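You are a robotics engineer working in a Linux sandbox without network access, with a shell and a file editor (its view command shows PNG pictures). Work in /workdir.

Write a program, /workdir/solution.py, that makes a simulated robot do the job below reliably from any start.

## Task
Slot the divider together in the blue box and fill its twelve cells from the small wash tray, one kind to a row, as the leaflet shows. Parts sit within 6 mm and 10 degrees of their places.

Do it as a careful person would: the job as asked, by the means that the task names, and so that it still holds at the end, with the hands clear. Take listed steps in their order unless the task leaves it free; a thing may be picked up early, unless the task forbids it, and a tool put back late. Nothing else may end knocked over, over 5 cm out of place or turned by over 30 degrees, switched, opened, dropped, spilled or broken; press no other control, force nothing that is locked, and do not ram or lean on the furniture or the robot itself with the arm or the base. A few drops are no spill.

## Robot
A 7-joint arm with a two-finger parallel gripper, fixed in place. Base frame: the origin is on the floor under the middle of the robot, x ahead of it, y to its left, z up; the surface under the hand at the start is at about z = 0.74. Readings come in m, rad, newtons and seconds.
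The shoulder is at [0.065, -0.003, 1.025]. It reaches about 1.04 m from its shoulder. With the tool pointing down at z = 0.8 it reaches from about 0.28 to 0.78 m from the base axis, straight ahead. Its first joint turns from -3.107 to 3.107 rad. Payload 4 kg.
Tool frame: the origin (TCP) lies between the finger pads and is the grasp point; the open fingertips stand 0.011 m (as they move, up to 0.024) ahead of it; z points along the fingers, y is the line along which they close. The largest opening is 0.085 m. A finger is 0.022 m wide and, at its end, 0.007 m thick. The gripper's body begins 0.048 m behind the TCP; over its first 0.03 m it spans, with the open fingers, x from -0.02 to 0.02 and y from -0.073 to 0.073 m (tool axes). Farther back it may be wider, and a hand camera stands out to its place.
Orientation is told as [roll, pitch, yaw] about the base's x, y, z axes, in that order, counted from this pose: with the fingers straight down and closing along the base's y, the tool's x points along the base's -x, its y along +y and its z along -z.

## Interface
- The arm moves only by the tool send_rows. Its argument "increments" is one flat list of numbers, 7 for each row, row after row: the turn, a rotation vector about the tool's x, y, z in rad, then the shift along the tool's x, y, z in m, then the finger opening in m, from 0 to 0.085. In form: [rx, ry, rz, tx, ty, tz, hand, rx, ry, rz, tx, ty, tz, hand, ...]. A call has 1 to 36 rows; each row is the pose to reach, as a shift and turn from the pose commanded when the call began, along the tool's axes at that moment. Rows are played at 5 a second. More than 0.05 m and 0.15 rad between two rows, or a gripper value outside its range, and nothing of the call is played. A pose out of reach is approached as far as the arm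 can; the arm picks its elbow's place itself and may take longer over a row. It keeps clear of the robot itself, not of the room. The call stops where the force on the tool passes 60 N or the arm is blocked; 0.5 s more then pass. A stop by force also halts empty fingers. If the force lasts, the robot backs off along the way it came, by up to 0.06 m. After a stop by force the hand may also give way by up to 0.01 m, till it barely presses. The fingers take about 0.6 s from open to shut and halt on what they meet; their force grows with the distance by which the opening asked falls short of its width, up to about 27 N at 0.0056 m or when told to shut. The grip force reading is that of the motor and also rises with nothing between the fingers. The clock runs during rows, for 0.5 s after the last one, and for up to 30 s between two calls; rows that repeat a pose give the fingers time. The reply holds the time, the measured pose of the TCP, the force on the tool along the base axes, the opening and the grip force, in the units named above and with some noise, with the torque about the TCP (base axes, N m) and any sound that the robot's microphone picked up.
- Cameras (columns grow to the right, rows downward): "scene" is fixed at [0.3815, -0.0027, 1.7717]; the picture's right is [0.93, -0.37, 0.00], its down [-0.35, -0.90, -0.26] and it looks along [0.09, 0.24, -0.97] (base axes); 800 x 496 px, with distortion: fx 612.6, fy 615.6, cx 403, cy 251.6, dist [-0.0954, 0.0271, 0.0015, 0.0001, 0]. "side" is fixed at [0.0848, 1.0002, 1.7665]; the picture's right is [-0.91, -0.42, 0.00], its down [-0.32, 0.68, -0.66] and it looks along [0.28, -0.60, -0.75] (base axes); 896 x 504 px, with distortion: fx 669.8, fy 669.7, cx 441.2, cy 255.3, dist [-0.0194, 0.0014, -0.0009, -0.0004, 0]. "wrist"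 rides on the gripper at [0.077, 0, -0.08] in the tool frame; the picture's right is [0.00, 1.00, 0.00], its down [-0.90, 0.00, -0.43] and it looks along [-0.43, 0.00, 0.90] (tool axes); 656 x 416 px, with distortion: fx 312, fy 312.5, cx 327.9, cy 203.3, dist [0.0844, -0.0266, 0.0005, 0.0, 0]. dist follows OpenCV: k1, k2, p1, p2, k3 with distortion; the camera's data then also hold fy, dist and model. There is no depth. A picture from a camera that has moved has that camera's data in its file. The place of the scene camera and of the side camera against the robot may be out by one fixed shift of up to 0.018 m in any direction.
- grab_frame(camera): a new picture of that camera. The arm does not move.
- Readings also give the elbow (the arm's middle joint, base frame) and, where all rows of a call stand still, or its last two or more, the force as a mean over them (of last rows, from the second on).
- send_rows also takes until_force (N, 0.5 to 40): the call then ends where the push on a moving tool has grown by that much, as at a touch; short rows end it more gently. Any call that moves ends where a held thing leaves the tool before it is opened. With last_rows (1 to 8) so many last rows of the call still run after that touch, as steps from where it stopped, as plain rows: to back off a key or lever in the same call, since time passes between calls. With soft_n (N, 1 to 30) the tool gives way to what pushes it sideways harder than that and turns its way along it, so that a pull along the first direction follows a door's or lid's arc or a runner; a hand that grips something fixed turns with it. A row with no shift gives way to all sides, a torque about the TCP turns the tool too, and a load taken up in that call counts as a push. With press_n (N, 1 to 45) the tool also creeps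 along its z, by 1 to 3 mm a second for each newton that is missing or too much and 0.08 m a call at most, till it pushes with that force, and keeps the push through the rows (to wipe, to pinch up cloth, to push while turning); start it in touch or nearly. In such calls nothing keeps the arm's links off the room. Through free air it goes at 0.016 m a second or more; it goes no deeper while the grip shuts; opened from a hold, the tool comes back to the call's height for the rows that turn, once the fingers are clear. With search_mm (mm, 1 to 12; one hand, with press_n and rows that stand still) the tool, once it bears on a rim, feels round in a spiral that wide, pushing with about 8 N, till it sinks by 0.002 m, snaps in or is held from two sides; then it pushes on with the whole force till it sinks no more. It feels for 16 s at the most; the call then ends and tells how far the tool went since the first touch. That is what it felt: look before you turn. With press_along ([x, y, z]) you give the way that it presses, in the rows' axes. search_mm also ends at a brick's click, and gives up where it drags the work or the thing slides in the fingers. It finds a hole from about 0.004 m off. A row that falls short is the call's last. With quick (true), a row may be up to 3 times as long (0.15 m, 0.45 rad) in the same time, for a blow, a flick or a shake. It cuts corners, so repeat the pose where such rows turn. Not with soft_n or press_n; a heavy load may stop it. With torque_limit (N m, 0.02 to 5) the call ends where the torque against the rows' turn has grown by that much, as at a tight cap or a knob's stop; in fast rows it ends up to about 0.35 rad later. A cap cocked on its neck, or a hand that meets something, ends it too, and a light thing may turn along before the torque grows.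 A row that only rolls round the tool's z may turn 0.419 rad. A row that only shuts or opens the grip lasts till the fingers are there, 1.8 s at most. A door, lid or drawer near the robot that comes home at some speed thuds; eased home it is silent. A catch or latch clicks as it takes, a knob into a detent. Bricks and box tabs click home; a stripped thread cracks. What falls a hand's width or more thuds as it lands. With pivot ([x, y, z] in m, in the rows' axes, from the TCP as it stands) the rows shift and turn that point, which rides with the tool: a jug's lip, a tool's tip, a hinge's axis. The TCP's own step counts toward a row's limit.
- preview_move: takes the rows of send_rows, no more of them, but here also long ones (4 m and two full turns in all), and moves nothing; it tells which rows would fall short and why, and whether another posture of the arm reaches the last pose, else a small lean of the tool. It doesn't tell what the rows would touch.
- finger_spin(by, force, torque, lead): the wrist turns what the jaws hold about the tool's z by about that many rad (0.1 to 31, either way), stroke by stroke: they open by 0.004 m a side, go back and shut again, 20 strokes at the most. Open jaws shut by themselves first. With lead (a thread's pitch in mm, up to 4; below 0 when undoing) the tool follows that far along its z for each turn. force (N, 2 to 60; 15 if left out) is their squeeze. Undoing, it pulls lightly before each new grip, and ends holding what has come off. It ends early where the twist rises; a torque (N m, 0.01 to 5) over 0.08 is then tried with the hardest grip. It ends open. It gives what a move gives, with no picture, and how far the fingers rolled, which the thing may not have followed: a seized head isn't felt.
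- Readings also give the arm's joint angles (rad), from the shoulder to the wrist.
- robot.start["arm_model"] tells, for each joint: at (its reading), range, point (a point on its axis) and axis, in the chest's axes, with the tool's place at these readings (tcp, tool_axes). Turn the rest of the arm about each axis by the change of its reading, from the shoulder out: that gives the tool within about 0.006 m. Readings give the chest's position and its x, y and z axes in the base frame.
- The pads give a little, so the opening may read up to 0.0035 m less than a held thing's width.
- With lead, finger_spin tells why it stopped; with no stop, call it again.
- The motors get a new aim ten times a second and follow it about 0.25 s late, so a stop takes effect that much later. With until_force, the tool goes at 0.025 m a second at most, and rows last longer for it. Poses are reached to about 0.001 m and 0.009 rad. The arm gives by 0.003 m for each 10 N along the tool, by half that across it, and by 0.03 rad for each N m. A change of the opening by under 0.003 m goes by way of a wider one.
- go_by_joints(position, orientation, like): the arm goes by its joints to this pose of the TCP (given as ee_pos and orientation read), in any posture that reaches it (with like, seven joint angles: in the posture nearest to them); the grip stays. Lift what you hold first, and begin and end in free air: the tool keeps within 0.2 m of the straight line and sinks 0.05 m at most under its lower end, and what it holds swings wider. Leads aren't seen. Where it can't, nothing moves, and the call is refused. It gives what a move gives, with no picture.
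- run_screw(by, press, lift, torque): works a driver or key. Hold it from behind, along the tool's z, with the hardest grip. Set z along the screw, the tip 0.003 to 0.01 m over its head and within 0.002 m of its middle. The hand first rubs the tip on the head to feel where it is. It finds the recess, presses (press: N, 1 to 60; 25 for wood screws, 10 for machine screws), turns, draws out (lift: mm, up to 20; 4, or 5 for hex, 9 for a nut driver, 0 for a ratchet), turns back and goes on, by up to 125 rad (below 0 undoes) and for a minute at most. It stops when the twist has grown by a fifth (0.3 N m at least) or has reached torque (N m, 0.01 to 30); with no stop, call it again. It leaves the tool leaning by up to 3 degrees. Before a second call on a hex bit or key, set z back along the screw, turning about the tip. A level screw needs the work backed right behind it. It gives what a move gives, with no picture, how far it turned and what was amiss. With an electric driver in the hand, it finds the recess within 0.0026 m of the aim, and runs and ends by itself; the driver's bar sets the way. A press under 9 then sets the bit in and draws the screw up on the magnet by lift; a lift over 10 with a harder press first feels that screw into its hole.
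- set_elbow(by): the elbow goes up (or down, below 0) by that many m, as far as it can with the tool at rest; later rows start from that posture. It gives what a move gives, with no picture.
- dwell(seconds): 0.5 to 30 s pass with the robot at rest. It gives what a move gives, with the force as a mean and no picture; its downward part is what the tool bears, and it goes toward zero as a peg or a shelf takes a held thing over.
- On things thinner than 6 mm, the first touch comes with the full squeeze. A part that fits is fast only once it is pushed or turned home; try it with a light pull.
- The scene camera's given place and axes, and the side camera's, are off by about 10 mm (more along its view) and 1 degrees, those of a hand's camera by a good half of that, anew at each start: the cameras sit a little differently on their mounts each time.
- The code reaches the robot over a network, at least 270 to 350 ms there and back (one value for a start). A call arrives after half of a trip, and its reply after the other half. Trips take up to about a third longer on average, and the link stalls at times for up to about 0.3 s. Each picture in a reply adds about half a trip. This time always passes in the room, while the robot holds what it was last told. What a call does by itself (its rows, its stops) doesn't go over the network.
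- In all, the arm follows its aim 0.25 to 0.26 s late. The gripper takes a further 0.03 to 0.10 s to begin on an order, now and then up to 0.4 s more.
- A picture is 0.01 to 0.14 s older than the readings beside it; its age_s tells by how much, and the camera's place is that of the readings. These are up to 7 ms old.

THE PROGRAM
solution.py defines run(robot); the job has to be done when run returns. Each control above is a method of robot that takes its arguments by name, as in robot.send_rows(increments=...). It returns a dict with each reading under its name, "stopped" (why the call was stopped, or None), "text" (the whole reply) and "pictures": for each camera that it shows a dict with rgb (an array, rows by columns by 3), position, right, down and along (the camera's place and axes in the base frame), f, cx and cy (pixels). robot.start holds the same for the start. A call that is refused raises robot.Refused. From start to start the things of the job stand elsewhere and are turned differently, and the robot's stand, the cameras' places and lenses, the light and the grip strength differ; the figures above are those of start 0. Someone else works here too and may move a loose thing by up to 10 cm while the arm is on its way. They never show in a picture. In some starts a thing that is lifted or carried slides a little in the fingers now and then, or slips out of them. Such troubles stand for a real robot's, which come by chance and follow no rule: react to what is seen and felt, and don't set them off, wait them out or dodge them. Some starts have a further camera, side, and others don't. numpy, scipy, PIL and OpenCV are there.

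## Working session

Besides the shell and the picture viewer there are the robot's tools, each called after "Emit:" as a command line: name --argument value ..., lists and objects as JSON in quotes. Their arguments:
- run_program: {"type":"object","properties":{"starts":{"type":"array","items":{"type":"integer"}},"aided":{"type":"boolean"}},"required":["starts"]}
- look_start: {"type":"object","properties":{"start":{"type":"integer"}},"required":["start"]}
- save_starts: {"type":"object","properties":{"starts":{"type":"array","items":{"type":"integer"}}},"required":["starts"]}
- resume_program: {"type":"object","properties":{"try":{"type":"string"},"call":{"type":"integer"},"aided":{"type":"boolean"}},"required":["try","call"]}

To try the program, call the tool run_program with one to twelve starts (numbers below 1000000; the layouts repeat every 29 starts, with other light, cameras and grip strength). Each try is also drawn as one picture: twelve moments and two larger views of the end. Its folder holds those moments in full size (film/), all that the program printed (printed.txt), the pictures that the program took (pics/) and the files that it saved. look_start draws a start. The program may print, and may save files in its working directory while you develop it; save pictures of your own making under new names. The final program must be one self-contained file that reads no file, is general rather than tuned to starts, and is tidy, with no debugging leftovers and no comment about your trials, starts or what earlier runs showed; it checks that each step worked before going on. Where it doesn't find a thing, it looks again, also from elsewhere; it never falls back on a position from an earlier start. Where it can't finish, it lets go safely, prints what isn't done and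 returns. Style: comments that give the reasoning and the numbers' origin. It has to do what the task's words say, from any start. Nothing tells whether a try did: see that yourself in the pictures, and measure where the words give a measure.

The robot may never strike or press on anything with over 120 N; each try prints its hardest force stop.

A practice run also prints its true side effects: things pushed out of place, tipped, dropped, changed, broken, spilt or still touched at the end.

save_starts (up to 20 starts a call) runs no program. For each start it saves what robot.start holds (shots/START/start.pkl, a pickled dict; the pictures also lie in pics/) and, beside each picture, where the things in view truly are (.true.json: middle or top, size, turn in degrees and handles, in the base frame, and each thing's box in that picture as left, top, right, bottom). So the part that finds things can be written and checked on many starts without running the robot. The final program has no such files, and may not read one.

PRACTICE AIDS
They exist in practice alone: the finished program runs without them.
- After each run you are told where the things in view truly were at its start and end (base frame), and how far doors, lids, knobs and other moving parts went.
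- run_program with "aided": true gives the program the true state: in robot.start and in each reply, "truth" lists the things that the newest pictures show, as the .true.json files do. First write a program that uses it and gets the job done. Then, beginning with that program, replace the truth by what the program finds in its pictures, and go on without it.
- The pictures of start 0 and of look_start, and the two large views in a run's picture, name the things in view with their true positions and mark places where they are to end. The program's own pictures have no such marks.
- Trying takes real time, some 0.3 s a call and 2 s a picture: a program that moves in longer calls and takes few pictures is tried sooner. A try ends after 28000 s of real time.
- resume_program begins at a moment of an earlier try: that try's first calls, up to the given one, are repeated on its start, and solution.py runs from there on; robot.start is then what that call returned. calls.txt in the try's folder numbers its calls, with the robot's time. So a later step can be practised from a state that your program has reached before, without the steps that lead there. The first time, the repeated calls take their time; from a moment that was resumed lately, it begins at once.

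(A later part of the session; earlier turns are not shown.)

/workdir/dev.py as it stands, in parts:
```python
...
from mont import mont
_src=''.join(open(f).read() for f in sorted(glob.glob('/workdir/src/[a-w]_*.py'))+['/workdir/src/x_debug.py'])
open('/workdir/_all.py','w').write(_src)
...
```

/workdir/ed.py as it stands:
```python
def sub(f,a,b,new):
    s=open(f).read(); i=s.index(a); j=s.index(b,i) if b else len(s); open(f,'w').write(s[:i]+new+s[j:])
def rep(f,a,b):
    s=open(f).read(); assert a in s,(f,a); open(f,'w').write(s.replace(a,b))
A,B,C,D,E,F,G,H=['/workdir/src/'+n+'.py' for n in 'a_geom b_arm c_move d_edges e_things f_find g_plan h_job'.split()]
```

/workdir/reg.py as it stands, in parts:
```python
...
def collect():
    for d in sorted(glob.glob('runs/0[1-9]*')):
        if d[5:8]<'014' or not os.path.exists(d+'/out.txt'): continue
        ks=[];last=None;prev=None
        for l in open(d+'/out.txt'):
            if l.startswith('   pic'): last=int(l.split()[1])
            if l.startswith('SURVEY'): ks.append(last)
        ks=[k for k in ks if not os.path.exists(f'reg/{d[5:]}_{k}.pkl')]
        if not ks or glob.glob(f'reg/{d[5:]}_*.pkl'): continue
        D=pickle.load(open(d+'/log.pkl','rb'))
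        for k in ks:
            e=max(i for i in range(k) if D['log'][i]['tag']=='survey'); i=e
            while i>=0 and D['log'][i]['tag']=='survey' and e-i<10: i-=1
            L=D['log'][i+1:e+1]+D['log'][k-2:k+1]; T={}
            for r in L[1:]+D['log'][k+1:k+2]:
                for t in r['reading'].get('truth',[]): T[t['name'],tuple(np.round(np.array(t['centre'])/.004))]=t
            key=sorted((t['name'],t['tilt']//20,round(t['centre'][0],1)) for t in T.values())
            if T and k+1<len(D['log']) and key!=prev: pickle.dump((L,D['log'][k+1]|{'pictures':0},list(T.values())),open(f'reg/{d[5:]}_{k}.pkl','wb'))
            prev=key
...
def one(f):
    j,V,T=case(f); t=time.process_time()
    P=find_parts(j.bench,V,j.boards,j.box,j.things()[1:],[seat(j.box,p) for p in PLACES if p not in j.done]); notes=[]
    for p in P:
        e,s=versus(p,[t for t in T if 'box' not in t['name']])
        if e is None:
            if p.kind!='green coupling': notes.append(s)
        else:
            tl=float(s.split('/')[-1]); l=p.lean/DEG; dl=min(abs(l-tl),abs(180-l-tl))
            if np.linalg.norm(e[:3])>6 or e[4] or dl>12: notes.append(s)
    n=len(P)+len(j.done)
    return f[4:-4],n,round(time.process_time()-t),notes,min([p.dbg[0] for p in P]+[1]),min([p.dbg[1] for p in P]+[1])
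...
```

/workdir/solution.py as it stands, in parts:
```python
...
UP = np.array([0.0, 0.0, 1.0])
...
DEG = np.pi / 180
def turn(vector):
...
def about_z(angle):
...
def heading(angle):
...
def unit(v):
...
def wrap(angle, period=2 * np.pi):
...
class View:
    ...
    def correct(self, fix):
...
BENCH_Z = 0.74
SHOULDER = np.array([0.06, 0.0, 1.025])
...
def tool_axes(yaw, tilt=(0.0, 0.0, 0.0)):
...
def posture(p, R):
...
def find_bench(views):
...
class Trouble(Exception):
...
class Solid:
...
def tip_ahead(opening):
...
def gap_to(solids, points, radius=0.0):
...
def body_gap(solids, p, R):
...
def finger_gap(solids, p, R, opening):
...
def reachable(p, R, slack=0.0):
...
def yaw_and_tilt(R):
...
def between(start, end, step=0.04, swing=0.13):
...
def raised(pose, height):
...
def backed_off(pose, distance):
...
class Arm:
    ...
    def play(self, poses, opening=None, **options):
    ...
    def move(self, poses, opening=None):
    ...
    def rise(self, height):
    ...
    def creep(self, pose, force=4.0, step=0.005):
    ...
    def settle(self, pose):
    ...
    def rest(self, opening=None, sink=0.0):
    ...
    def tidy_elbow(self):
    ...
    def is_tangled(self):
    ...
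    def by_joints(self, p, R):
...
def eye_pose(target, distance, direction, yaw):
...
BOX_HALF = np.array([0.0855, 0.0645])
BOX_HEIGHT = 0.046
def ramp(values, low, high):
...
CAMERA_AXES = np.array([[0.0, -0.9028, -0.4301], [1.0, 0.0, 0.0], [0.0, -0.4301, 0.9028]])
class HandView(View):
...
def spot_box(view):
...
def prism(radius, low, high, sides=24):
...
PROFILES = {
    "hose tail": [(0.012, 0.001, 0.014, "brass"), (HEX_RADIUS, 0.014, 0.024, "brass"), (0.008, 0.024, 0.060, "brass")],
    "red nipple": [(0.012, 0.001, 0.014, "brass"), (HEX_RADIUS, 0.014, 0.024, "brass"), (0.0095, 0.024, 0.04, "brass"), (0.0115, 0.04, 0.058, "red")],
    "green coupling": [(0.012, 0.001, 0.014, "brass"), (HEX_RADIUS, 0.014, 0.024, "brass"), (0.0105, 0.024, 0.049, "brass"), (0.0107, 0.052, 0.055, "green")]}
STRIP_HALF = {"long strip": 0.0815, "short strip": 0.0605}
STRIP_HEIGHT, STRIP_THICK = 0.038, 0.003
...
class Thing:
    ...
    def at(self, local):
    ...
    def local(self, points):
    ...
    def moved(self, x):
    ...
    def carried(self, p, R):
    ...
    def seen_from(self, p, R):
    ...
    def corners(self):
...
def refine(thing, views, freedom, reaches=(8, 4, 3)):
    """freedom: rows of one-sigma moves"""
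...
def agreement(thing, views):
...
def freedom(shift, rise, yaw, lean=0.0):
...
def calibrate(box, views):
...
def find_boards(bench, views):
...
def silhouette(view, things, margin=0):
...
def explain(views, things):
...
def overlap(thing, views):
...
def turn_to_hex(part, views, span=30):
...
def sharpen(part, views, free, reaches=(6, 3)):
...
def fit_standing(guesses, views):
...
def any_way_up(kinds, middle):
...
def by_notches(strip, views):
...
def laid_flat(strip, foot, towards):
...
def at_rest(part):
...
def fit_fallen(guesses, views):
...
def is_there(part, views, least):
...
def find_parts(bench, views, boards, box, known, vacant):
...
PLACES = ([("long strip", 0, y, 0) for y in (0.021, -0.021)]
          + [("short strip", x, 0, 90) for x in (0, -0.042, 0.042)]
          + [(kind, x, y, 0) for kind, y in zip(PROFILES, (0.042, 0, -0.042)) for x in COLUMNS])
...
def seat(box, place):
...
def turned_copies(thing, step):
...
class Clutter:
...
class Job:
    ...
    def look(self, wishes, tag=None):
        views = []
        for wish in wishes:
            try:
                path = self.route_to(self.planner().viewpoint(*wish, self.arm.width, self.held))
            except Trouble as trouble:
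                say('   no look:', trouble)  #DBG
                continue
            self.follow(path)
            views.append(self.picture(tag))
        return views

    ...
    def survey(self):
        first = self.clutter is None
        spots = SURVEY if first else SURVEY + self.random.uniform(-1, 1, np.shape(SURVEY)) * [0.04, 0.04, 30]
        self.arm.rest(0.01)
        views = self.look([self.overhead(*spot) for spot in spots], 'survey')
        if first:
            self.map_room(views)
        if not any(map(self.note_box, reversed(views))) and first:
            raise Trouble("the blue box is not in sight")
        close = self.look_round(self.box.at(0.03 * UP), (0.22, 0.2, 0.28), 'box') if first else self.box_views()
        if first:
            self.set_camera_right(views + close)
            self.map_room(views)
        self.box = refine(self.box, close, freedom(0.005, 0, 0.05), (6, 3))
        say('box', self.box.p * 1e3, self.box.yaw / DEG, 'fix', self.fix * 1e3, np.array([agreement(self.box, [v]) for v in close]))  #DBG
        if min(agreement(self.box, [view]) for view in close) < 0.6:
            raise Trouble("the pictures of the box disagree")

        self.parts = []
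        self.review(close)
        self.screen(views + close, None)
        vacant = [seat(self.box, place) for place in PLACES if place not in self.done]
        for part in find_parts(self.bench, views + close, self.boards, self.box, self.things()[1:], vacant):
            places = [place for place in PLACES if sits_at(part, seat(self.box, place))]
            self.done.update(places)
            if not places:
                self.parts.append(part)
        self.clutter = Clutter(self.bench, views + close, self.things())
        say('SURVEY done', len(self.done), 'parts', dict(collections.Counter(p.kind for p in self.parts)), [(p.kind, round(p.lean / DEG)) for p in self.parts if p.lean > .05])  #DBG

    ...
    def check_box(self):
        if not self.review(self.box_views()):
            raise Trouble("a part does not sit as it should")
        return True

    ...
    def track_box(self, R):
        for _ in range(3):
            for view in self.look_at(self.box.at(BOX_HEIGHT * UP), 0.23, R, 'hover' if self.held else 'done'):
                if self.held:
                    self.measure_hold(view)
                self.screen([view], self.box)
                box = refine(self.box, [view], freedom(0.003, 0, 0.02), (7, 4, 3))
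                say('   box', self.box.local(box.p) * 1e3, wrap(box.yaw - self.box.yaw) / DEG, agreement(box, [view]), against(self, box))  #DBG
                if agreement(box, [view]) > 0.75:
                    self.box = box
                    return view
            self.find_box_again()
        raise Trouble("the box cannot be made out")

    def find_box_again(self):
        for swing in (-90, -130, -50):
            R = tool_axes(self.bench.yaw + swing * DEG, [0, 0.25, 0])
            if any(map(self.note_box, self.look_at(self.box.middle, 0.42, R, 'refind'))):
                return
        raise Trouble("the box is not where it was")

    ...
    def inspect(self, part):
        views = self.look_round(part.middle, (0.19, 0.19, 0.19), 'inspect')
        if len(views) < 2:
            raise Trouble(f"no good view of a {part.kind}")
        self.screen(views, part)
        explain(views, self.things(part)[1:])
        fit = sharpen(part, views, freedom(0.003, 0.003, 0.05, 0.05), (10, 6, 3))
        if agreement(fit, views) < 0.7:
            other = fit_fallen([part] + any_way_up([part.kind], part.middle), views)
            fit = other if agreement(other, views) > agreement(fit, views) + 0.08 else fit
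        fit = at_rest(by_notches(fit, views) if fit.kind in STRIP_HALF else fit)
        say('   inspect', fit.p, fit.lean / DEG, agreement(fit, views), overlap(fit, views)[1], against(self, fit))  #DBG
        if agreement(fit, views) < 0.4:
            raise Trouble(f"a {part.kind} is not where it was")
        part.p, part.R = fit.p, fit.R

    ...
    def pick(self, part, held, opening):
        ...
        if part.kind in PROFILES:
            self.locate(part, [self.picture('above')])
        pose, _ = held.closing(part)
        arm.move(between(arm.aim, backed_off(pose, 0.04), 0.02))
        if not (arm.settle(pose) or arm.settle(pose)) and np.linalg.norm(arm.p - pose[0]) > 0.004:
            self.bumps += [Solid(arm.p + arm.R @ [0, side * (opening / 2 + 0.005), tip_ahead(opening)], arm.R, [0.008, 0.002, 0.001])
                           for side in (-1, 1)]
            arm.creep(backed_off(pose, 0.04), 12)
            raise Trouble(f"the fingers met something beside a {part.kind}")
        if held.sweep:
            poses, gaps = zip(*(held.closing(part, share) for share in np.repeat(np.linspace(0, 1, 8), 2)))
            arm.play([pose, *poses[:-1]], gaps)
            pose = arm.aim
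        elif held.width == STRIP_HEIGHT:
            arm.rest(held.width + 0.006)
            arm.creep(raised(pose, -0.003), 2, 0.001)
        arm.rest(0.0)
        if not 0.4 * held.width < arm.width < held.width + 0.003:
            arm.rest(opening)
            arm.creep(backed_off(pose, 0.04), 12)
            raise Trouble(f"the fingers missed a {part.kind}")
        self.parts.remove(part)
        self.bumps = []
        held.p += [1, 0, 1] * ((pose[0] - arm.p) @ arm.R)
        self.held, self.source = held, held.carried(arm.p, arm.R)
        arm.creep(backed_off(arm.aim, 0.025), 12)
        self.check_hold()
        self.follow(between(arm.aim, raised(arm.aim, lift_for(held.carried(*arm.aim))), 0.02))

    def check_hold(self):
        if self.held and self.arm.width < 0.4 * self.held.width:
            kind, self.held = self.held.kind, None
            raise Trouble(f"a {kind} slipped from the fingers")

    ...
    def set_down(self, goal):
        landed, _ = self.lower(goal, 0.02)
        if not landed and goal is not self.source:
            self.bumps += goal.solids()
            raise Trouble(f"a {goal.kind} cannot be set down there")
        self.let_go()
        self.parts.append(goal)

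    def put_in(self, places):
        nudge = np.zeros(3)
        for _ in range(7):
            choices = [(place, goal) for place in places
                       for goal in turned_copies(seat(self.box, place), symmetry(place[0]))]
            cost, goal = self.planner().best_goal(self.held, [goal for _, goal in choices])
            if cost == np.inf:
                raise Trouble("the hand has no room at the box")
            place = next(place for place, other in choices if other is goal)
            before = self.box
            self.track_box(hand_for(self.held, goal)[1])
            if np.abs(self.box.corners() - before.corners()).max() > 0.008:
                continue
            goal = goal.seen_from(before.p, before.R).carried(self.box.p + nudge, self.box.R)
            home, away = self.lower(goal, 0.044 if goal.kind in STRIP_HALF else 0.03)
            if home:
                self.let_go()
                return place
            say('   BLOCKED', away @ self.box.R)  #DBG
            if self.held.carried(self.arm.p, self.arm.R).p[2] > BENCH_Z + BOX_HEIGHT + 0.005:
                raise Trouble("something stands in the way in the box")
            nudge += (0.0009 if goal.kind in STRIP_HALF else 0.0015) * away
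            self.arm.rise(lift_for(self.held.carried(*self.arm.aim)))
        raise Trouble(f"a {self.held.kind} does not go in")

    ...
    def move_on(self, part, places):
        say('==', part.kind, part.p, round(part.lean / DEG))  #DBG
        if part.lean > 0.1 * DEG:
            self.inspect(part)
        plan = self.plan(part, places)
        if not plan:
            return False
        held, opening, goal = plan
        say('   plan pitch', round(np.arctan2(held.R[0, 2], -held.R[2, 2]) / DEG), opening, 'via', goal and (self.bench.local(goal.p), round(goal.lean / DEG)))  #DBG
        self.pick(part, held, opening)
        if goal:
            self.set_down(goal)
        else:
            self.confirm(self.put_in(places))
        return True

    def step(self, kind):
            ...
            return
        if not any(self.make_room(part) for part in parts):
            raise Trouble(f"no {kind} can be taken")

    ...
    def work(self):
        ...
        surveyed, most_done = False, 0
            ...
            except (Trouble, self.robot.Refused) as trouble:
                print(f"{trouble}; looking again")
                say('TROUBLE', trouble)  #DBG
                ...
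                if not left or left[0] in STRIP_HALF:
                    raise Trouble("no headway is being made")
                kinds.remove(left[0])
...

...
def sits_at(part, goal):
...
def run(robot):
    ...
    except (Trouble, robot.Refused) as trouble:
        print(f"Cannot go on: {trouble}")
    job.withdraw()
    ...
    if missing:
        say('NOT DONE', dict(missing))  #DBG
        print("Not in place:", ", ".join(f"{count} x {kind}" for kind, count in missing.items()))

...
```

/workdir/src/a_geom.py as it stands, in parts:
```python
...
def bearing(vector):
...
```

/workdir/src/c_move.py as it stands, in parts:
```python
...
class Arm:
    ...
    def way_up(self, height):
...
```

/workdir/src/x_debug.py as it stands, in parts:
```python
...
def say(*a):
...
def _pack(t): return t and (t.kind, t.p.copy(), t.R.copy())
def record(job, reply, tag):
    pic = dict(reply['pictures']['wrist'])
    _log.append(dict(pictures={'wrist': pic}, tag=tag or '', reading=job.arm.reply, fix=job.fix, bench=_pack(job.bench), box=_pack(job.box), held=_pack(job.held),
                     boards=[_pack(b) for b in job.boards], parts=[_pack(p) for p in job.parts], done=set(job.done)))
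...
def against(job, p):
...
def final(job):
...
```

```bash
cd /workdir && cat > src/g_plan.py <<'EOF'


# ======================================================================================================================
# Grips
# ======================================================================================================================

TALLEST = 0.066  # a hose tail in the tray or in the box
CARRY_Z = BENCH_Z + TALLEST + 0.016  # a carried part stays above this
FALLEN = 25 * DEG  # a part that leans by more than this counts as lying
RELEASE = 0.008  # opening by 4 mm a side frees a part and still clears its neighbours in the box


def hand_for(held, goal):
    """The pose of the hand that brings a held part to the goal."""
    R = goal.R @ held.R.T
    return goal.p - R @ held.p, R


def lift_for(thing):
    return max(CARRY_Z - thing.bottom, 0.04)


class Hold(Thing):
    """A part as it sits in the tool frame, made from the tool's pose (p, R) in the part's frame.

    `width` is what the pads close on. With a `sweep`, the fingers meet a lying strip at that angle to its faces,
    at the opening `span`, and the strip swings up between them as they close.
    """

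    def __init__(self, kind, p, R, width, sweep=0.0):
        super().__init__(kind, -p @ R, R.T)
        self.width, self.sweep = width, sweep
        self.span = width + STRIP_HEIGHT * np.sin(sweep)

    def closing(self, part, share=0.0):
        """Pose and opening after this share of the closing. In a sweep, the hand moves so that one tip stands still."""
        tipped = Thing(part.kind, part.p, part.R @ turn([-np.sign(part.R[2, 1]) * self.sweep, 0, 0]))
        p, R = hand_for(self, tipped)
        gap = self.span + share * (self.width - self.span)
        aside = np.sign(R[:, 1] @ part.R[:, 2]) * (gap - self.width) / 2
        return (p + R @ [0, aside, tip_ahead(self.width) - tip_ahead(gap)], R), gap


def top_grips(part, lowest, sweep=0.0):
    """Grips from a part's top, with the lowest corner of the tips at this height over its foot.

    The hand may pitch in the plane of its pads, to keep off a wall or the leaflet or to reach farther.
    """
    if part.is_strip:
        pitches, azimuths = (0, 10, -10, 20, -20, 28, -28), (0, 180)
    else:
        pitches, azimuths = (0, 12, -12, 24, -24, 33, 41, 48), range(0, 360, 15)
    width, holds = GRIP_WIDTH[part.kind], []
    for pitch, azimuth in np.array(list(itertools.product(pitches, azimuths))) * DEG:
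        R = tool_axes(azimuth) @ turn([0, pitch, 0])
        sin, cos = abs(np.sin(pitch)), np.cos(pitch)
        pad = [-0.007 * np.sin(pitch), 0, tip_ahead(width) - 0.004]  # the spot on the pads that meets the part's axis
        height = lowest + 0.004 * cos + (FINGER_HALF - 0.007 * sin) * sin
        holds.append(Hold(part.kind, height * UP - R @ pad, R, width, sweep))
    return holds


def scoop_grips(strip):
    """Grips that raise a strip lying across the box, the tips 3 mm past its edge. Much steeper, friction locks it."""
    return [held for sweep in (45 * DEG, 52 * DEG) for held in top_grips(strip, -0.003, sweep)]


def grip_at(kind, tip, y, z, width):
    """A grip given by the point between the tips and by the tool's y and z, all in the part's frame."""
    return Hold(kind, tip - tip_ahead(width) * z, np.c_[np.cross(y, z), y, z], width)


def upper_side(part):
    """The angle about a lying fitting's axis that faces up."""
    return bearing(part.R[2])


def lying_grips(part, pitches, by_foot=False):
    """Grips across a lying fitting's top (46 mm from its foot) or thread; pitch is the fingers' angle to its axis."""
    height = part.at(0.046 * UP)[2] - part.bottom
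    width = 2 * THREAD[0] if by_foot else GRIP_WIDTH[part.kind]
    holds = []
    for pitch, roll, side in itertools.product(np.array(pitches) * DEG, np.array([0, 18, -18]) * DEG, (1, -1)):
        sin, cos, outward = np.sin(pitch), np.cos(pitch), heading(upper_side(part) + roll)
        if by_foot:  # the fingers end 2 mm short of the hexagon
            tip = (0.012 - FINGER_HALF * sin) * UP - 0.006 * sin * outward
        else:  # the tips go 5 to 9 mm past the axis, as far as the bench allows
            depth = np.clip(height - 0.0025 - 0.024 * abs(roll), 0.005, 0.009)
            along = 0.046 - FINGER_HALF * sin * np.clip(3 * cos, -1, 1)
            tip = along * UP + (FINGER_HALF * abs(cos) - depth) * outward
        holds.append(grip_at(part.kind, tip, side * np.cross(UP, outward), -cos * UP - sin * outward, width))
    return holds


def end_grips(part):
    """Grips on the two ends of a lying fitting, for one that has no room at its sides."""
    length = PROFILES[part.kind][-1][2]
    holds = []
    for roll, side in itertools.product(np.arange(-45, 46, 15) * DEG, (1, -1)):
        z = -heading(upper_side(part) + roll)
        holds.append(grip_at(part.kind, length / 2 * UP + 0.005 * (1 - abs(roll)) * z, side * UP, z, length))
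    return holds


def flat_grips(strip):
    """Grips on the two long edges of a lying strip, the tips level with its lower edge."""
    face = np.array([0, np.sign(strip.R[2, 1]), 0])
    roll = np.clip(np.arctan2(strip.R[2, 2], abs(strip.R[2, 1])), -25 * DEG, 25 * DEG)
    outward, across = np.cos(roll) * face + np.sin(roll) * UP, np.cos(roll) * UP - np.sin(roll) * face
    end = STRIP_HALF[strip.kind] - 0.007
    ways = [*itertools.product(np.array([0, 15, -15, 30, -30]) * DEG, (0, 0.025, -0.025)), (0, end), (0, -end)]
    holds = []
    for (pitch, along), side in itertools.product(ways, (1, -1)):
        depth = 0.0005 + STRIP_HEIGHT / 2 * abs(np.sin(roll)) - FINGER_HALF * abs(np.sin(pitch))
        tip = [along, 0, STRIP_HEIGHT / 2] - depth * outward
        z = [np.sin(pitch), 0, 0] - np.cos(pitch) * outward
        holds.append(grip_at(strip.kind, tip, side * across, z, STRIP_HEIGHT))
    return holds


# ======================================================================================================================
# Planning
# ======================================================================================================================

def room_solids(bench):
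    """The bench (always first), the walls at its right and back, and the robot's own pedestal and camera mast."""
    return [Solid(bench.at([-1, 0.3, -0.1]), bench.R, [1.1, 0.3, 0.1]),
            Solid(bench.at([0.5, 0, 0]), bench.R, [0.5, 3, 3]),
            Solid(bench.at([0, BENCH_DEPTH + 0.5, 0]), bench.R, [3, 0.5, 3]),
            Solid([0.04, 0.04, 0.64], np.eye(3), [0.13, 0.18, 0.1]),
            Solid([-0.055, 0.17, 1.3], np.eye(3), [0.02, 0.02, 0.6], True)]


class Planner:
    """Chooses grips, resting places, viewpoints and paths among a set of obstacles. An endless cost means no."""

    def __init__(self, bench, solids, clutter):
        self.bench, self.solids, self.clutter = bench, solids, clutter
        self.everything = solids + ([clutter.bulk] if clutter else [])
        self.strains = {}

    def strain(self, pose, width, opening, lift):
        """weigh, remembered: many pairs of grip and goal come to the same pose of the hand."""
        key = (width, opening, *np.round(pose[0], 4), *np.round(pose[1].ravel(), 3))
        if key not in self.strains:
            self.strains[key] = self.weigh(pose, width, opening, lift)
        return self.strains[key]

    def weigh(self, pose, width, opening, lift):
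        """The cost of coming down by `lift` to a pose and working the fingers there between two openings."""
        above = backed_off(pose, lift)
        if not (reachable(*pose) and reachable(*above) and reachable(*raised(pose, lift))):
            return np.inf
        # Parts are known to 1 mm; walls and leaflet, which are what the body comes near, to 4 mm.
        body = min(body_gap(self.everything, *pose), body_gap(self.solids, *above))
        fingers = finger_gap(self.solids, *pose, opening) if body > 0.004 else 0
        if fingers < 0.001:
            return np.inf
        _, roll, down = pose[1][2]
        coming = [(*backed_off(pose, distance), opening) for distance in (0.007, 0.014, 0.021) if abs(roll) > 0.1]
        closing = [(*pose, gap) for gap in np.arange(width + 0.001, opening, 0.009)]
        if any(finger_gap(self.solids[1:], *stage) <= 0.0004 for stage in coming + closing):
            return np.inf
        # Each term comes to a few points where it gets awkward: tight gaps, a strained arm, a leaning hand.
        q, span = posture(*above)
        return (0.04 / body + 0.004 / fingers + 3 * (finger_gap([self.clutter.bulk], *pose, opening) < 0.002)
                + 0.2 * q[6] ** 2 + 0.2 * q[4] ** 2 + 2 * ramp(span, 0.69, 0.73) + 3 * ramp(q[5], 0.6, 0.3)
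                + 3 * (1 + down) + 4 * abs(roll))

    def picks(self, part, holds):
        """The grips that can be taken on the part, as (cost, hold, opening), the cheapest first."""
        options = []
        for held in holds:
            sweeping = (held.closing(part, share) for share in (0.25, 0.5, 0.75, 1) if held.sweep)
            if any(finger_gap(self.solids, *pose, gap) <= 0.001 for pose, gap in sweeping):
                continue
            # A strip is best held at its middle. The fingers come with 10 mm to spare a side, or 4.5 mm at need.
            awkward = 30 * abs(held.middle[0]) * part.is_strip + 20 * held.sweep
            for opening, penalty in ((held.span + 0.02, 0), (held.span + 0.009, 1.5)):
                cost = self.strain(held.closing(part)[0], held.span, opening, lift_for(part)) + penalty + awkward
                if cost < np.inf:
                    options.append((cost, held, opening))
                    break
        return sorted(options, key=lambda option: option[0])

    def ease(self, part, holds):
        return min([cost for cost, _, _ in self.picks(part, holds)] + [np.inf])

    def best_goal(self, held, goals, extra=0):
        """The cheapest of the goals for a held part, as (cost, goal)."""
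        costs = np.add([self.strain(hand_for(held, goal), held.width, held.width + RELEASE, lift_for(goal))
                        for goal in goals], extra)
        return (costs.min(), goals[costs.argmin()]) if goals else (np.inf, None)

    def transfer(self, part, holds, goals, extra=0):
        """The (hold, opening, goal) that is best for both taking and placing the part, or None."""
        least, best = np.inf, None
        for cost, held, opening in self.picks(part, holds):
            if cost + 1.5 > least:  # placing costs about that at the least, so no later grip can win
                break
            more, goal = self.best_goal(held, goals, extra)
            if cost + more < least:
                least, best = cost + more, (held, opening, goal)
        return best

    def free_spots(self):
        """The six roomiest spots of bare bench that are in easy reach, 0.33 to 0.73 m from the shoulder."""
        grid, room = self.clutter.grid[::4, ::4], self.clutter.room[::4, ::4].copy()
        for solid in self.solids[1:]:
            room = np.minimum(room, solid.distance(grid + 0.02 * UP))
        room[abs(np.linalg.norm((grid - SHOULDER)[..., :2], axis=2) - 0.53) > 0.2] = 0
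        spots = []
        while len(spots) < 6 and room.max() > 0.03:
            spots.append(grid[np.unravel_index(room.argmax(), room.shape)])
            room[np.linalg.norm(grid - spots[-1], axis=2) < 0.06] = 0
        return spots

    def is_free(self, goal):
        """Would a part at this goal be clear of its neighbours and of the bench's front edge?"""
        return (gap_to(self.everything[1:], goal.points() + 0.017 * UP) > 0.009
                and self.bench.local(goal.corners())[:, 1].min() > 0.015)

    def stands(self, kind):
        """The ways to stand a part on bare bench."""
        upright = [Thing(kind, spot, np.eye(3)) for spot in self.free_spots()]
        return [goal for thing in upright for goal in turned_copies(thing, 30 * DEG) if self.is_free(goal)]

    def bench_beds(self, part):
        """The ways to lay a lying part on bare bench, each with the cost of raising it from there."""
        spots = list(itertools.product(self.free_spots(), np.arange(0, 360, 30) * DEG))
        if part.is_strip:
            beds = [laid_flat(part, spot - STRIP_HEIGHT / 2 * heading(yaw), heading(yaw)) for spot, yaw in spots]
            return {bed: 0 for bed in beds if self.is_free(bed)}
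        flat = turn([97 * DEG, 0, 0]) @ about_z(np.pi / 2 - upper_side(part))  # its middle is then 16 mm high
        beds = [Thing(part.kind, 0.016 * UP - MIDDLE * flat[:, 2], flat).carried(spot, about_z(yaw))
                for spot, yaw in spots]
        return {bed: self.ease(bed, lying_grips(bed, (46, 54, 62))) for bed in beds}

    def rim_beds(self, strip, box):
        """The ways to lay a flat strip across the box, each with a cost. On the bench no finger gets under it.

        A long strip bridges the rim and can be scooped up from there. A short one is laid over the long ones, best
        with its notched edge 20 degrees down: the notches drop over them and it swings upright.
        """
        beds = {}
        for way, x in itertools.product((0, 180), (0.009, -0.033)):  # 9 mm past a slot, clear of the slots' ribs
            for skew in (0, 20, -20) if strip.kind == "long strip" else (0,):
                towards = heading(box.yaw + (way + skew) * DEG)
                bed = laid_flat(strip, box.at(BOX_HEIGHT * UP) + x * towards, towards)
                if strip.kind == "long strip":
                    beds[bed] = self.ease(bed, scoop_grips(bed))
                else:
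                    beds[bed] = 10
                    beds[bed.moved(np.r_[0.004 * towards - 0.001 * UP, 20 * DEG * np.cross(towards, UP)])] = 0
        return {bed: cost for bed, cost in beds.items() if cost < np.inf}

    def ways_out(self, part):
        """The level shifts that free a hemmed-in part without pushing it into anything, the roomiest first."""
        solids, points = self.solids[1:], part.points()
        around = np.vstack([points, part.at(0.04 * UP) + prism(0.03, 0, 0)])  # with room for fingers at its top
        least = min(gap_to(solids, points), 0.002) - 0.001
        shifts = [length * heading(angle * DEG) for angle in range(0, 360, 15) for length in (0.025, 0.045)]
        shifts = [shift for shift in shifts
                  if all(gap_to(solids, points + share * shift) > least for share in (0.1, 0.2, 0.4, 0.6, 0.8))]
        return sorted(shifts, key=lambda shift: -gap_to(solids, points + shift) - gap_to(solids, around + shift))[:6]

    def leanings(self, target):
        """The ways in which a leaning hand gets farther: away from the shoulder, and towards the side wall."""
        return unit((target - SHOULDER) * [1, 1, 0]), self.bench.R[:, 0]

    def stroke(self, part):
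        """A pose with the shut tips on the part, and a shift that draws it upright or into the open; or None."""
        if not part.is_strip and part.lean < 50 * DEG:
            top, shifts = max(part.corners(), key=lambda point: point[2]), [-0.012 * unit(part.R[:, 2] * [1, 1, 0])]
        else:  # on the middle of a strip, or on a fitting's hexagon
            top = part.at(0.019 * UP) + UP * (STRIP_THICK / 2 if part.is_strip else 0.016)
            shifts = self.ways_out(part)
        swings = np.array(sorted(range(-120, 121, 30), key=abs)) * DEG
        for shift, towards, lean, swing in itertools.product(shifts, self.leanings(top), (0, 15, 30, 45), swings):
            R = turn(lean * DEG * np.cross(towards, UP)) @ tool_axes(bearing(top) + np.pi + swing)
            lowest_corner = [*np.clip(-5 * R[2, :2], -1, 1) * [FINGER_HALF, FINGER_THICK], tip_ahead(0)]
            p = top - R @ lowest_corner
            if max(self.strain((p + share * shift, R), 0.0, 0.0, 0.08) for share in (0, 0.5, 1)) < np.inf:
                return (p, R), shift
        return None

    def viewpoint(self, target, distance, direction, yaw, opening, held=None):
        """The safe pose nearest to the view asked for; 10 degrees of lean weigh like 20 of swing or 2 cm back."""
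        options = itertools.product((0, 10, 20, 30, 40, 50), range(-180, 180, 15), (0, 0.05, 0.1))
        options = sorted(options, key=lambda option: np.sum(np.abs(option) / [10, 20, 0.02]))
        for towards, (lean, swing, back) in itertools.product(self.leanings(target), options):
            pose = eye_pose(target, distance + back, unit(direction + np.tan(lean * DEG) * towards), yaw + swing * DEG)
            if (reachable(*pose) and pose[0][2] > CARRY_Z + 0.025 and body_gap(self.solids, *pose) > 0.03
                    and self.clearance(pose, opening, held) > 0.015):
                return pose
        raise Trouble("no place to look from")

    def clearance(self, pose, opening, held):
        """The least gap on the way. A held part passes close over others by design, so its gap counts double."""
        if not reachable(*pose, slack=0.3):
            return -1.0
        gaps = [body_gap(self.solids, *pose), finger_gap(self.solids, *pose, opening)]
        if held:
            gaps.append(2 * gap_to(self.solids, held.carried(*pose).points()))
        return min(gaps)

    def route(self, start, end, opening, held):
        """The plainest path that keeps 2 cm clear, or as much as its ends do; failing that, the clearest one.

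        Detours lead away from the walls and the leaflet: to the left, to the front or back, and up.
        """
        enough = min(0.02, *(self.clearance(pose, opening, held) - 0.001 for pose in (start, end)))
        direct = between(start, end)
        halfway = direct[len(direct) // 2]
        asides = sorted(itertools.product((0, -0.08), (0, 0.08, -0.06, -0.14), (0, 0.04, 0.12)), key=np.linalg.norm)
        ways = itertools.product((between, swing_between), np.array(asides) @ self.bench.R.T, ([halfway], [start, end]))
        widest, best = 0.003, None
        for join, aside, vias in ways:
            stops = [start, *((p + aside, R) for p, R in vias if aside.any()), end]
            path = [pose for leg in zip(stops, stops[1:]) for pose in join(*leg)]
            gap = np.inf
            for pose in path:
                gap = min(gap, self.clearance(pose, opening, held))
                if gap < min(widest, enough):
                    break
            if gap >= max(enough, 0):
                return path
            if gap > widest:
                widest, best = gap, path
        if best is None:
            raise Trouble("no clear way for the hand")
        return best
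EOF
cat > src/h_job.py <<'EOF'


# ======================================================================================================================
# The job
# ======================================================================================================================

# Where the camera looks down on the bench: (x, y, the hand's yaw in degrees) in the bench's frame. From 0.42 m a
# picture covers 0.85 x 0.55 m, so all that is in reach is seen from several sides; the varied yaws bring out the
# error of the camera's mount.
SURVEY = [(-0.55, 0.15, -130), (-0.72, 0.04, -90), (-0.9, 0.2, -70), (-0.66, 0.2, -90), (-0.42, 0.2, -50),
          (-0.38, 0.04, -90), (-0.16, 0.02, -90), (-0.2, 0.16, -110), (-0.14, 0.36, -90), (-0.16, 0.32, -45)]
SURVEY_HEIGHT = 0.42
PATIENCE = 24  # steps without a new part in place; freeing, raising and regripping a fallen part may take half that


class Job:
    """What is known of the bench, and the steps that change it."""

    def __init__(self, robot):
        self.robot, self.arm = robot, Arm(robot)
        self.fix = np.zeros(6)  # sets the wrist camera's mount right
        self.bench = self.box = self.clutter = None
        self.boards, self.parts, self.done = [], [], set()  # leaflets, loose parts, filled places
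        self.held = self.source = None  # what the hand holds, and where that was taken
        self.bumps = []  # obstacles that were felt but not seen
        self.effort = 0
        self.random = np.random.default_rng(0)

    # ---- What is known -----------------------------------------------------------------------------------------------

    def known_parts(self, without=None):
        """The loose and the seated parts, but for one part or place."""
        return ([part for part in self.parts if part is not without]
                + [seat(self.box, place) for place in self.done if place != without])

    def planner(self, part=None):
        """A planner for moving about, or for handling the given part."""
        solids, bench = room_solids(self.bench), self.bench
        if not self.boards:  # until it is seen, the leaflet may be anywhere along the back
            solids.append(Solid(bench.at([-1, 0.45, 0]), bench.R, [0.85, 0.13, 0.27]))
        if not self.clutter:  # and parts may be anywhere at all
            solids.append(Solid(bench.at([-1, BENCH_DEPTH / 2, 0]), bench.R, [1, BENCH_DEPTH / 2, TALLEST]))
        for thing in self.boards + ([self.box, *self.known_parts(part)] if self.clutter else []):
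            solids += thing.solids()
        if part:
            solids += self.bumps
            if part.lean > FALLEN and part.middle[2] < BENCH_Z + 0.027:  # the tips will go lower than a tray's rim
                solids.append(self.clutter.rims)
        return Planner(bench, solids, self.clutter)

    def screen(self, views, without=None):
        """Tell the views what may hide the box, part or place that is looked for."""
        things = [thing for thing in [self.box, *self.known_parts(without)] if thing is not without]
        for view in views:
            view.screens = [solid for thing in things for solid in thing.solids()]

    # ---- Moving and looking ------------------------------------------------------------------------------------------

    def route_to(self, pose, opening=None):
        return self.planner().route(self.arm.aim, pose, max(self.arm.width, opening or 0), self.held)

    def follow(self, path, opening=None):
        try:
            self.arm.move(path, opening)
        finally:
            self.check_hold()
        self.arm.tidy_elbow()

    def travel(self, pose, opening=None):
        self.follow(self.route_to(pose, opening), opening)

    def overhead(self, x, y, angle):
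        return self.bench.at([x, y, 0]), SURVEY_HEIGHT, -UP, self.bench.yaw + angle * DEG

    def home(self):
        """A pose high over the middle of the work."""
        return self.planner().viewpoint(*self.overhead(*SURVEY[0]), self.arm.width)

    def reset_posture(self):
        """A move by joints may stray by 0.2 m, so first get that far from the side wall, and above the leaflet."""
        x, y, z = self.bench.local(self.arm.p)
        self.arm.play(between(self.arm.aim, (self.bench.at([min(x, -0.25), y, max(z, 0.33)]), self.arm.R)))
        self.arm.by_joints(*self.home())

    def picture(self):
        picture = self.robot.grab_frame(camera="wrist")["pictures"]["wrist"]
        record(self, picture)  #DBG
        return HandView(picture, self.fix, self.arm.width)

    def look(self, wishes):
        """Take a picture for each (target, distance, direction, yaw) that the hand can get near to."""
        views = []
        for wish in wishes:
            try:
                path = self.route_to(self.planner().viewpoint(*wish, self.arm.width, self.held))
            except Trouble:
                say('   no look:', traceback.format_exc().splitlines()[-1])  #DBG
                continue
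            self.follow(path)
            views.append(self.picture())
        return views

    def look_round(self, target, distances):
        """Three views, 24 degrees off the vertical: from the right, from behind and from the left."""
        yaws = bearing(target) + np.array([80, 180, 280]) * DEG
        return self.look([(target, distance, unit(0.45 * heading(yaw) - UP), yaw)
                          for distance, yaw in zip(distances, yaws)])

    def look_at(self, target, distance, R):
        """One view with the hand turned like R. The target is put above the picture's middle, clear of the fingers."""
        _, down, along = (R @ CAMERA_AXES).T
        return self.look([(target + 0.24 * distance * down, distance, along, yaw_and_tilt(R)[0])])

    # ---- Surveying ---------------------------------------------------------------------------------------------------

    def begin(self):
        """Find the bench with a fixed camera, and take the posture that the plans count on."""
        for camera in [name for name in ("scene", "scene", "side") if name in self.robot.start["pictures"]]:
            self.bench = find_bench(View(self.robot.grab_frame(camera=camera)["pictures"][camera]))
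            if self.bench:
                self.arm.rest(0.01)
                self.reset_posture()
                return
        raise Trouble("the bench is not in sight")

    def survey(self):
        """Look over the whole bench and find everything anew. A later survey looks from other places."""
        first = self.clutter is None
        spots = SURVEY if first else SURVEY + self.random.uniform(-1, 1, np.shape(SURVEY)) * [0.04, 0.04, 30]
        self.arm.rest(0.01)  # nearly shut fingers hide the least
        views = self.look([self.overhead(*spot) for spot in spots])
        if len(views) < 3:
            raise Trouble("too little of the bench was seen")
        if first:
            self.map_room(views)
        if not any(map(self.note_box, reversed(views))) and first:  # a filled box may show too little blue
            raise Trouble("the blue box is not in sight")
        if first:
            close = self.look_round(self.box.at(0.03 * UP), (0.22, 0.2, 0.28))
            self.set_camera_right(views + close)
            self.map_room(views)
        else:
            close = self.box_views()
        self.box = refine(self.box, close, freedom(0.005, 0, 0.05), (6, 3))
        say('box', self.box.p * 1e3, self.box.yaw / DEG, 'fix', self.fix * 1e3, np.array([agreement(self.box, [v]) for v in close]))  #DBG
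        if min(agreement(self.box, [view]) for view in close) < 0.6:
            raise Trouble("the pictures of the box disagree")
        self.parts = []
        self.review(close)
        self.take_stock(views + close)

    def map_room(self, views):
        self.bench = refine(self.bench, views, freedom(0.02, 0, 0.03), (30, 12, 4))
        self.boards = find_boards(self.bench, views)

    def set_camera_right(self, views):
        """Calibrate on the box, from those views that show it where the last one does: it may have been moved."""
        spots = [(view, spot) for view, spot in zip(views, map(spot_box, views)) if spot is not None]
        self.note_box(spots[-1][0])
        steady = [view for view, spot in spots if np.linalg.norm(spot[:2] - self.box.p[:2]) < 0.045]
        box, fix = calibrate(self.box, steady)
        if len(steady) < 4 or min(agreement(box, [view]) for view in steady) < 0.5:
            raise Trouble("the pictures of the box disagree")
        self.box, self.fix = box, fix
        for view in views:
            view.correct(fix)

    def take_stock(self, views):
        """Find the loose parts and the clutter. A part that is found in its place counts as done."""
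        self.screen(views)
        vacant = [seat(self.box, place) for place in PLACES if place not in self.done]
        for part in find_parts(self.bench, views, self.boards, self.box, self.known_parts(), vacant):
            places = [place for place in PLACES if sits_at(part, seat(self.box, place))]
            self.done.update(places)
            if not places:
                self.parts.append(part)
        self.clutter = Clutter(self.bench, views, [self.box, *self.known_parts()])
        say('SURVEY done', len(self.done), 'parts', dict(collections.Counter(p.kind for p in self.parts)), [(p.kind, round(p.lean / DEG)) for p in self.parts if p.lean > .05])  #DBG

    # ---- Watching the box --------------------------------------------------------------------------------------------

    def note_box(self, view):
        """Find the box in a view. Both its long sides look alike: the far one is made its back, and stays so."""
        spot = spot_box(view)
        if spot is None:
            return False
        like = self.box.yaw if self.done else bearing(spot) - np.pi / 2
        box = Thing("box", [*spot[:2], BENCH_Z], about_z(like + wrap(spot[2] - like, np.pi)))
        self.box = refine(box, [view], freedom(0.005, 0, 0.05), (12, 6, 3))
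        return True

    def track_box(self, R):
        """Measure the box, and a held part, from close by. The box is light, and others may move it too.

        With the hand turned as it will be when it goes in, the errors of arm and camera largely cancel.
        """
        for _ in range(3):
            for view in self.look_at(self.box.at(BOX_HEIGHT * UP), 0.23, R):
                if self.held:
                    self.measure_hold(view)
                self.screen([view], self.box)
                box = refine(self.box, [view], freedom(0.003, 0, 0.02), (7, 4, 3))
                say('   box', self.box.local(box.p) * 1e3, wrap(box.yaw - self.box.yaw) / DEG, agreement(box, [view]), against(self, box))  #DBG
                if agreement(box, [view]) > 0.75:  # a box that slid along two of its sides still fits by half
                    self.box = box
                    return view
            self.find_box_again()
        raise Trouble("the box cannot be made out")

    def find_box_again(self):
        for swing in (-90, -130, -50):
            R = tool_axes(self.bench.yaw + swing * DEG, [0, 0.25, 0])
            if any(map(self.note_box, self.look_at(self.box.middle, SURVEY_HEIGHT, R))):
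                return
        raise Trouble("the box is not where it was")

    def box_views(self):
        return [self.track_box(tool_axes(self.bench.yaw + swing * DEG)) for swing in (-160, -90, -20)]

    def is_seated(self, place, views):
        """Do the views show the right part in this place? Shade and brass neighbours take away many of its edges."""
        goal = seat(self.box, place)
        self.screen(views, place)
        if goal.is_strip:  # its slots leave a strip next to no play
            part = sharpen(goal, views, freedom(0.0005, 0, 0.005), (3,))
        else:
            part = sharpen(goal, views, freedom(0.002, 0, 0.02), (6, 4, 3))
        say('   seated?', place, goal.local(part.p) * 1e3, wrap(part.yaw - goal.yaw) / DEG, agreement(part, views), against(self, part))  #DBG
        return agreement(part, views) > 0.35 and sits_at(part, goal)

    def review(self, views):
        """Strike off the places that are not rightly filled; true if there are none. Fittings hide the strips."""
        filling = any(place[0] in PROFILES for place in self.done)
        in_sight = [place for place in self.done if (place[0] in PROFILES) == filling]
        amiss = {place for place in in_sight if not self.is_seated(place, views)}
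        self.done -= amiss
        return not amiss

    def check_box(self):
        if not self.review(self.box_views()):
            raise Trouble("a part does not sit as it should")

    # ---- Taking a part -----------------------------------------------------------------------------------------------

    def inspect(self, part):
        """Measure a part that leans or lies from close by and from three sides: its height is unknown too."""
        views = self.look_round(part.middle, [0.19] * 3)
        if len(views) < 2:
            raise Trouble(f"no good view of a {part.kind}")
        self.screen(views, part)
        explain(views, self.known_parts(part))
        fit = sharpen(part, views, freedom(0.003, 0.003, 0.05, 0.05), (10, 6, 3))
        if agreement(fit, views) < 0.7:  # it may have rolled or tipped since it was last seen
            other = fit_fallen([part] + any_way_up([part.kind], part.middle), views)
            fit = other if agreement(other, views) > agreement(fit, views) + 0.08 else fit
        fit = at_rest(by_notches(fit, views) if fit.is_strip else fit)
        say('   inspect', fit.p, fit.lean / DEG, agreement(fit, views), overlap(fit, views)[1], against(self, fit))  #DBG
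        if agreement(fit, views) < 0.4:
            raise Trouble(f"a {part.kind} is not where it was")
        part.p, part.R = fit.p, fit.R

    def locate(self, part, views):
        """A last look before the grip: the part may have been moved while the arm was on its way."""
        self.screen(views, part)
        explain(views, self.known_parts(part))
        if part.is_strip:
            fit = fit_standing([Thing(kind, part.p, part.R) for kind in STRIP_HALF], views)
        else:
            fit = refine(part, views, freedom(0.003, 0, 0.01), (10, 5, 3))
            fit = turn_to_hex(fit, views, 10) if part.lean < 5 * DEG else fit
        say('   above', part.local(fit.p) * 1e3, wrap(fit.yaw - part.yaw) / DEG, agreement(fit, views), overlap(fit, views)[1], against(self, fit))  #DBG
        if fit.kind != part.kind or not is_there(fit, views, 0.42):
            raise Trouble(f"a {part.kind} is not where it was")
        part.p, part.R = fit.p, fit.R

    def reach_for(self, part, held, opening):
        """Bring the open fingers down around the part. Returns the pose that was aimed at."""
        arm, above = self.arm, backed_off(held.closing(part)[0], lift_for(part))
        if part.is_strip and part.lean < 3 * DEG:  # from straight above a strip is a mere line, so look from its sides
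            views = [view for swing in (-25, 25)
                     for view in self.look_at(part.middle, 0.26, about_z(swing * DEG) @ above[1])]
            self.locate(part, views or [self.picture()])
        self.travel(above, opening)
        if not part.is_strip:
            self.locate(part, [self.picture()])
        pose, _ = held.closing(part)
        arm.move(between(arm.aim, backed_off(pose, 0.04), 0.02))
        arrived = arm.settle(pose) or arm.settle(pose)  # a graze stops the hand once, an obstacle twice
        if not arrived and np.linalg.norm(arm.p - pose[0]) > 0.004:
            tips = [arm.p + arm.R @ [0, side * (opening / 2 + 0.005), tip_ahead(opening)] for side in (-1, 1)]
            self.bumps += [Solid(tip, arm.R, [0.008, 0.002, 0.001]) for tip in tips]
            arm.creep(backed_off(pose, 0.04), 12)
            raise Trouble(f"the fingers met something beside a {part.kind}")
        return pose

    def pick(self, part, held, opening):
        """Grip the part, check by the opening that it is held, and lift it clear."""
        arm, pose = self.arm, self.reach_for(part, held, opening)
        if held.sweep:  # the hand's rows run one behind the fingers', which start later
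            poses, gaps = zip(*(held.closing(part, share) for share in np.repeat(np.linspace(0, 1, 8), 2)))
            arm.play([pose, *poses[:-1]], gaps)
            pose = arm.aim
        elif held.width == STRIP_HEIGHT:  # a flat strip is only 3 mm high: feel for what it lies on
            arm.rest(held.width + 0.006)
            arm.creep(raised(pose, -0.003), 2, 0.001)
        arm.rest(0.0)
        if not 0.4 * held.width < arm.width < held.width + 0.003:
            arm.rest(opening)
            arm.creep(backed_off(pose, 0.04), 12)
            raise Trouble(f"the fingers missed a {part.kind}")
        self.parts.remove(part)
        self.bumps = []
        held.p += [1, 0, 1] * ((pose[0] - arm.p) @ arm.R)  # the hand's miss stays in the grip, but for along the jaws
        self.held, self.source = held, held.carried(arm.p, arm.R)
        arm.creep(backed_off(arm.aim, 0.025), 12)  # slowly until it is out of its slot or pocket
        self.check_hold()
        self.follow(arm.way_up(lift_for(held.carried(*arm.aim))))

    def check_hold(self):
        """The pads give a little, but by more than half a part's width only when it is gone."""
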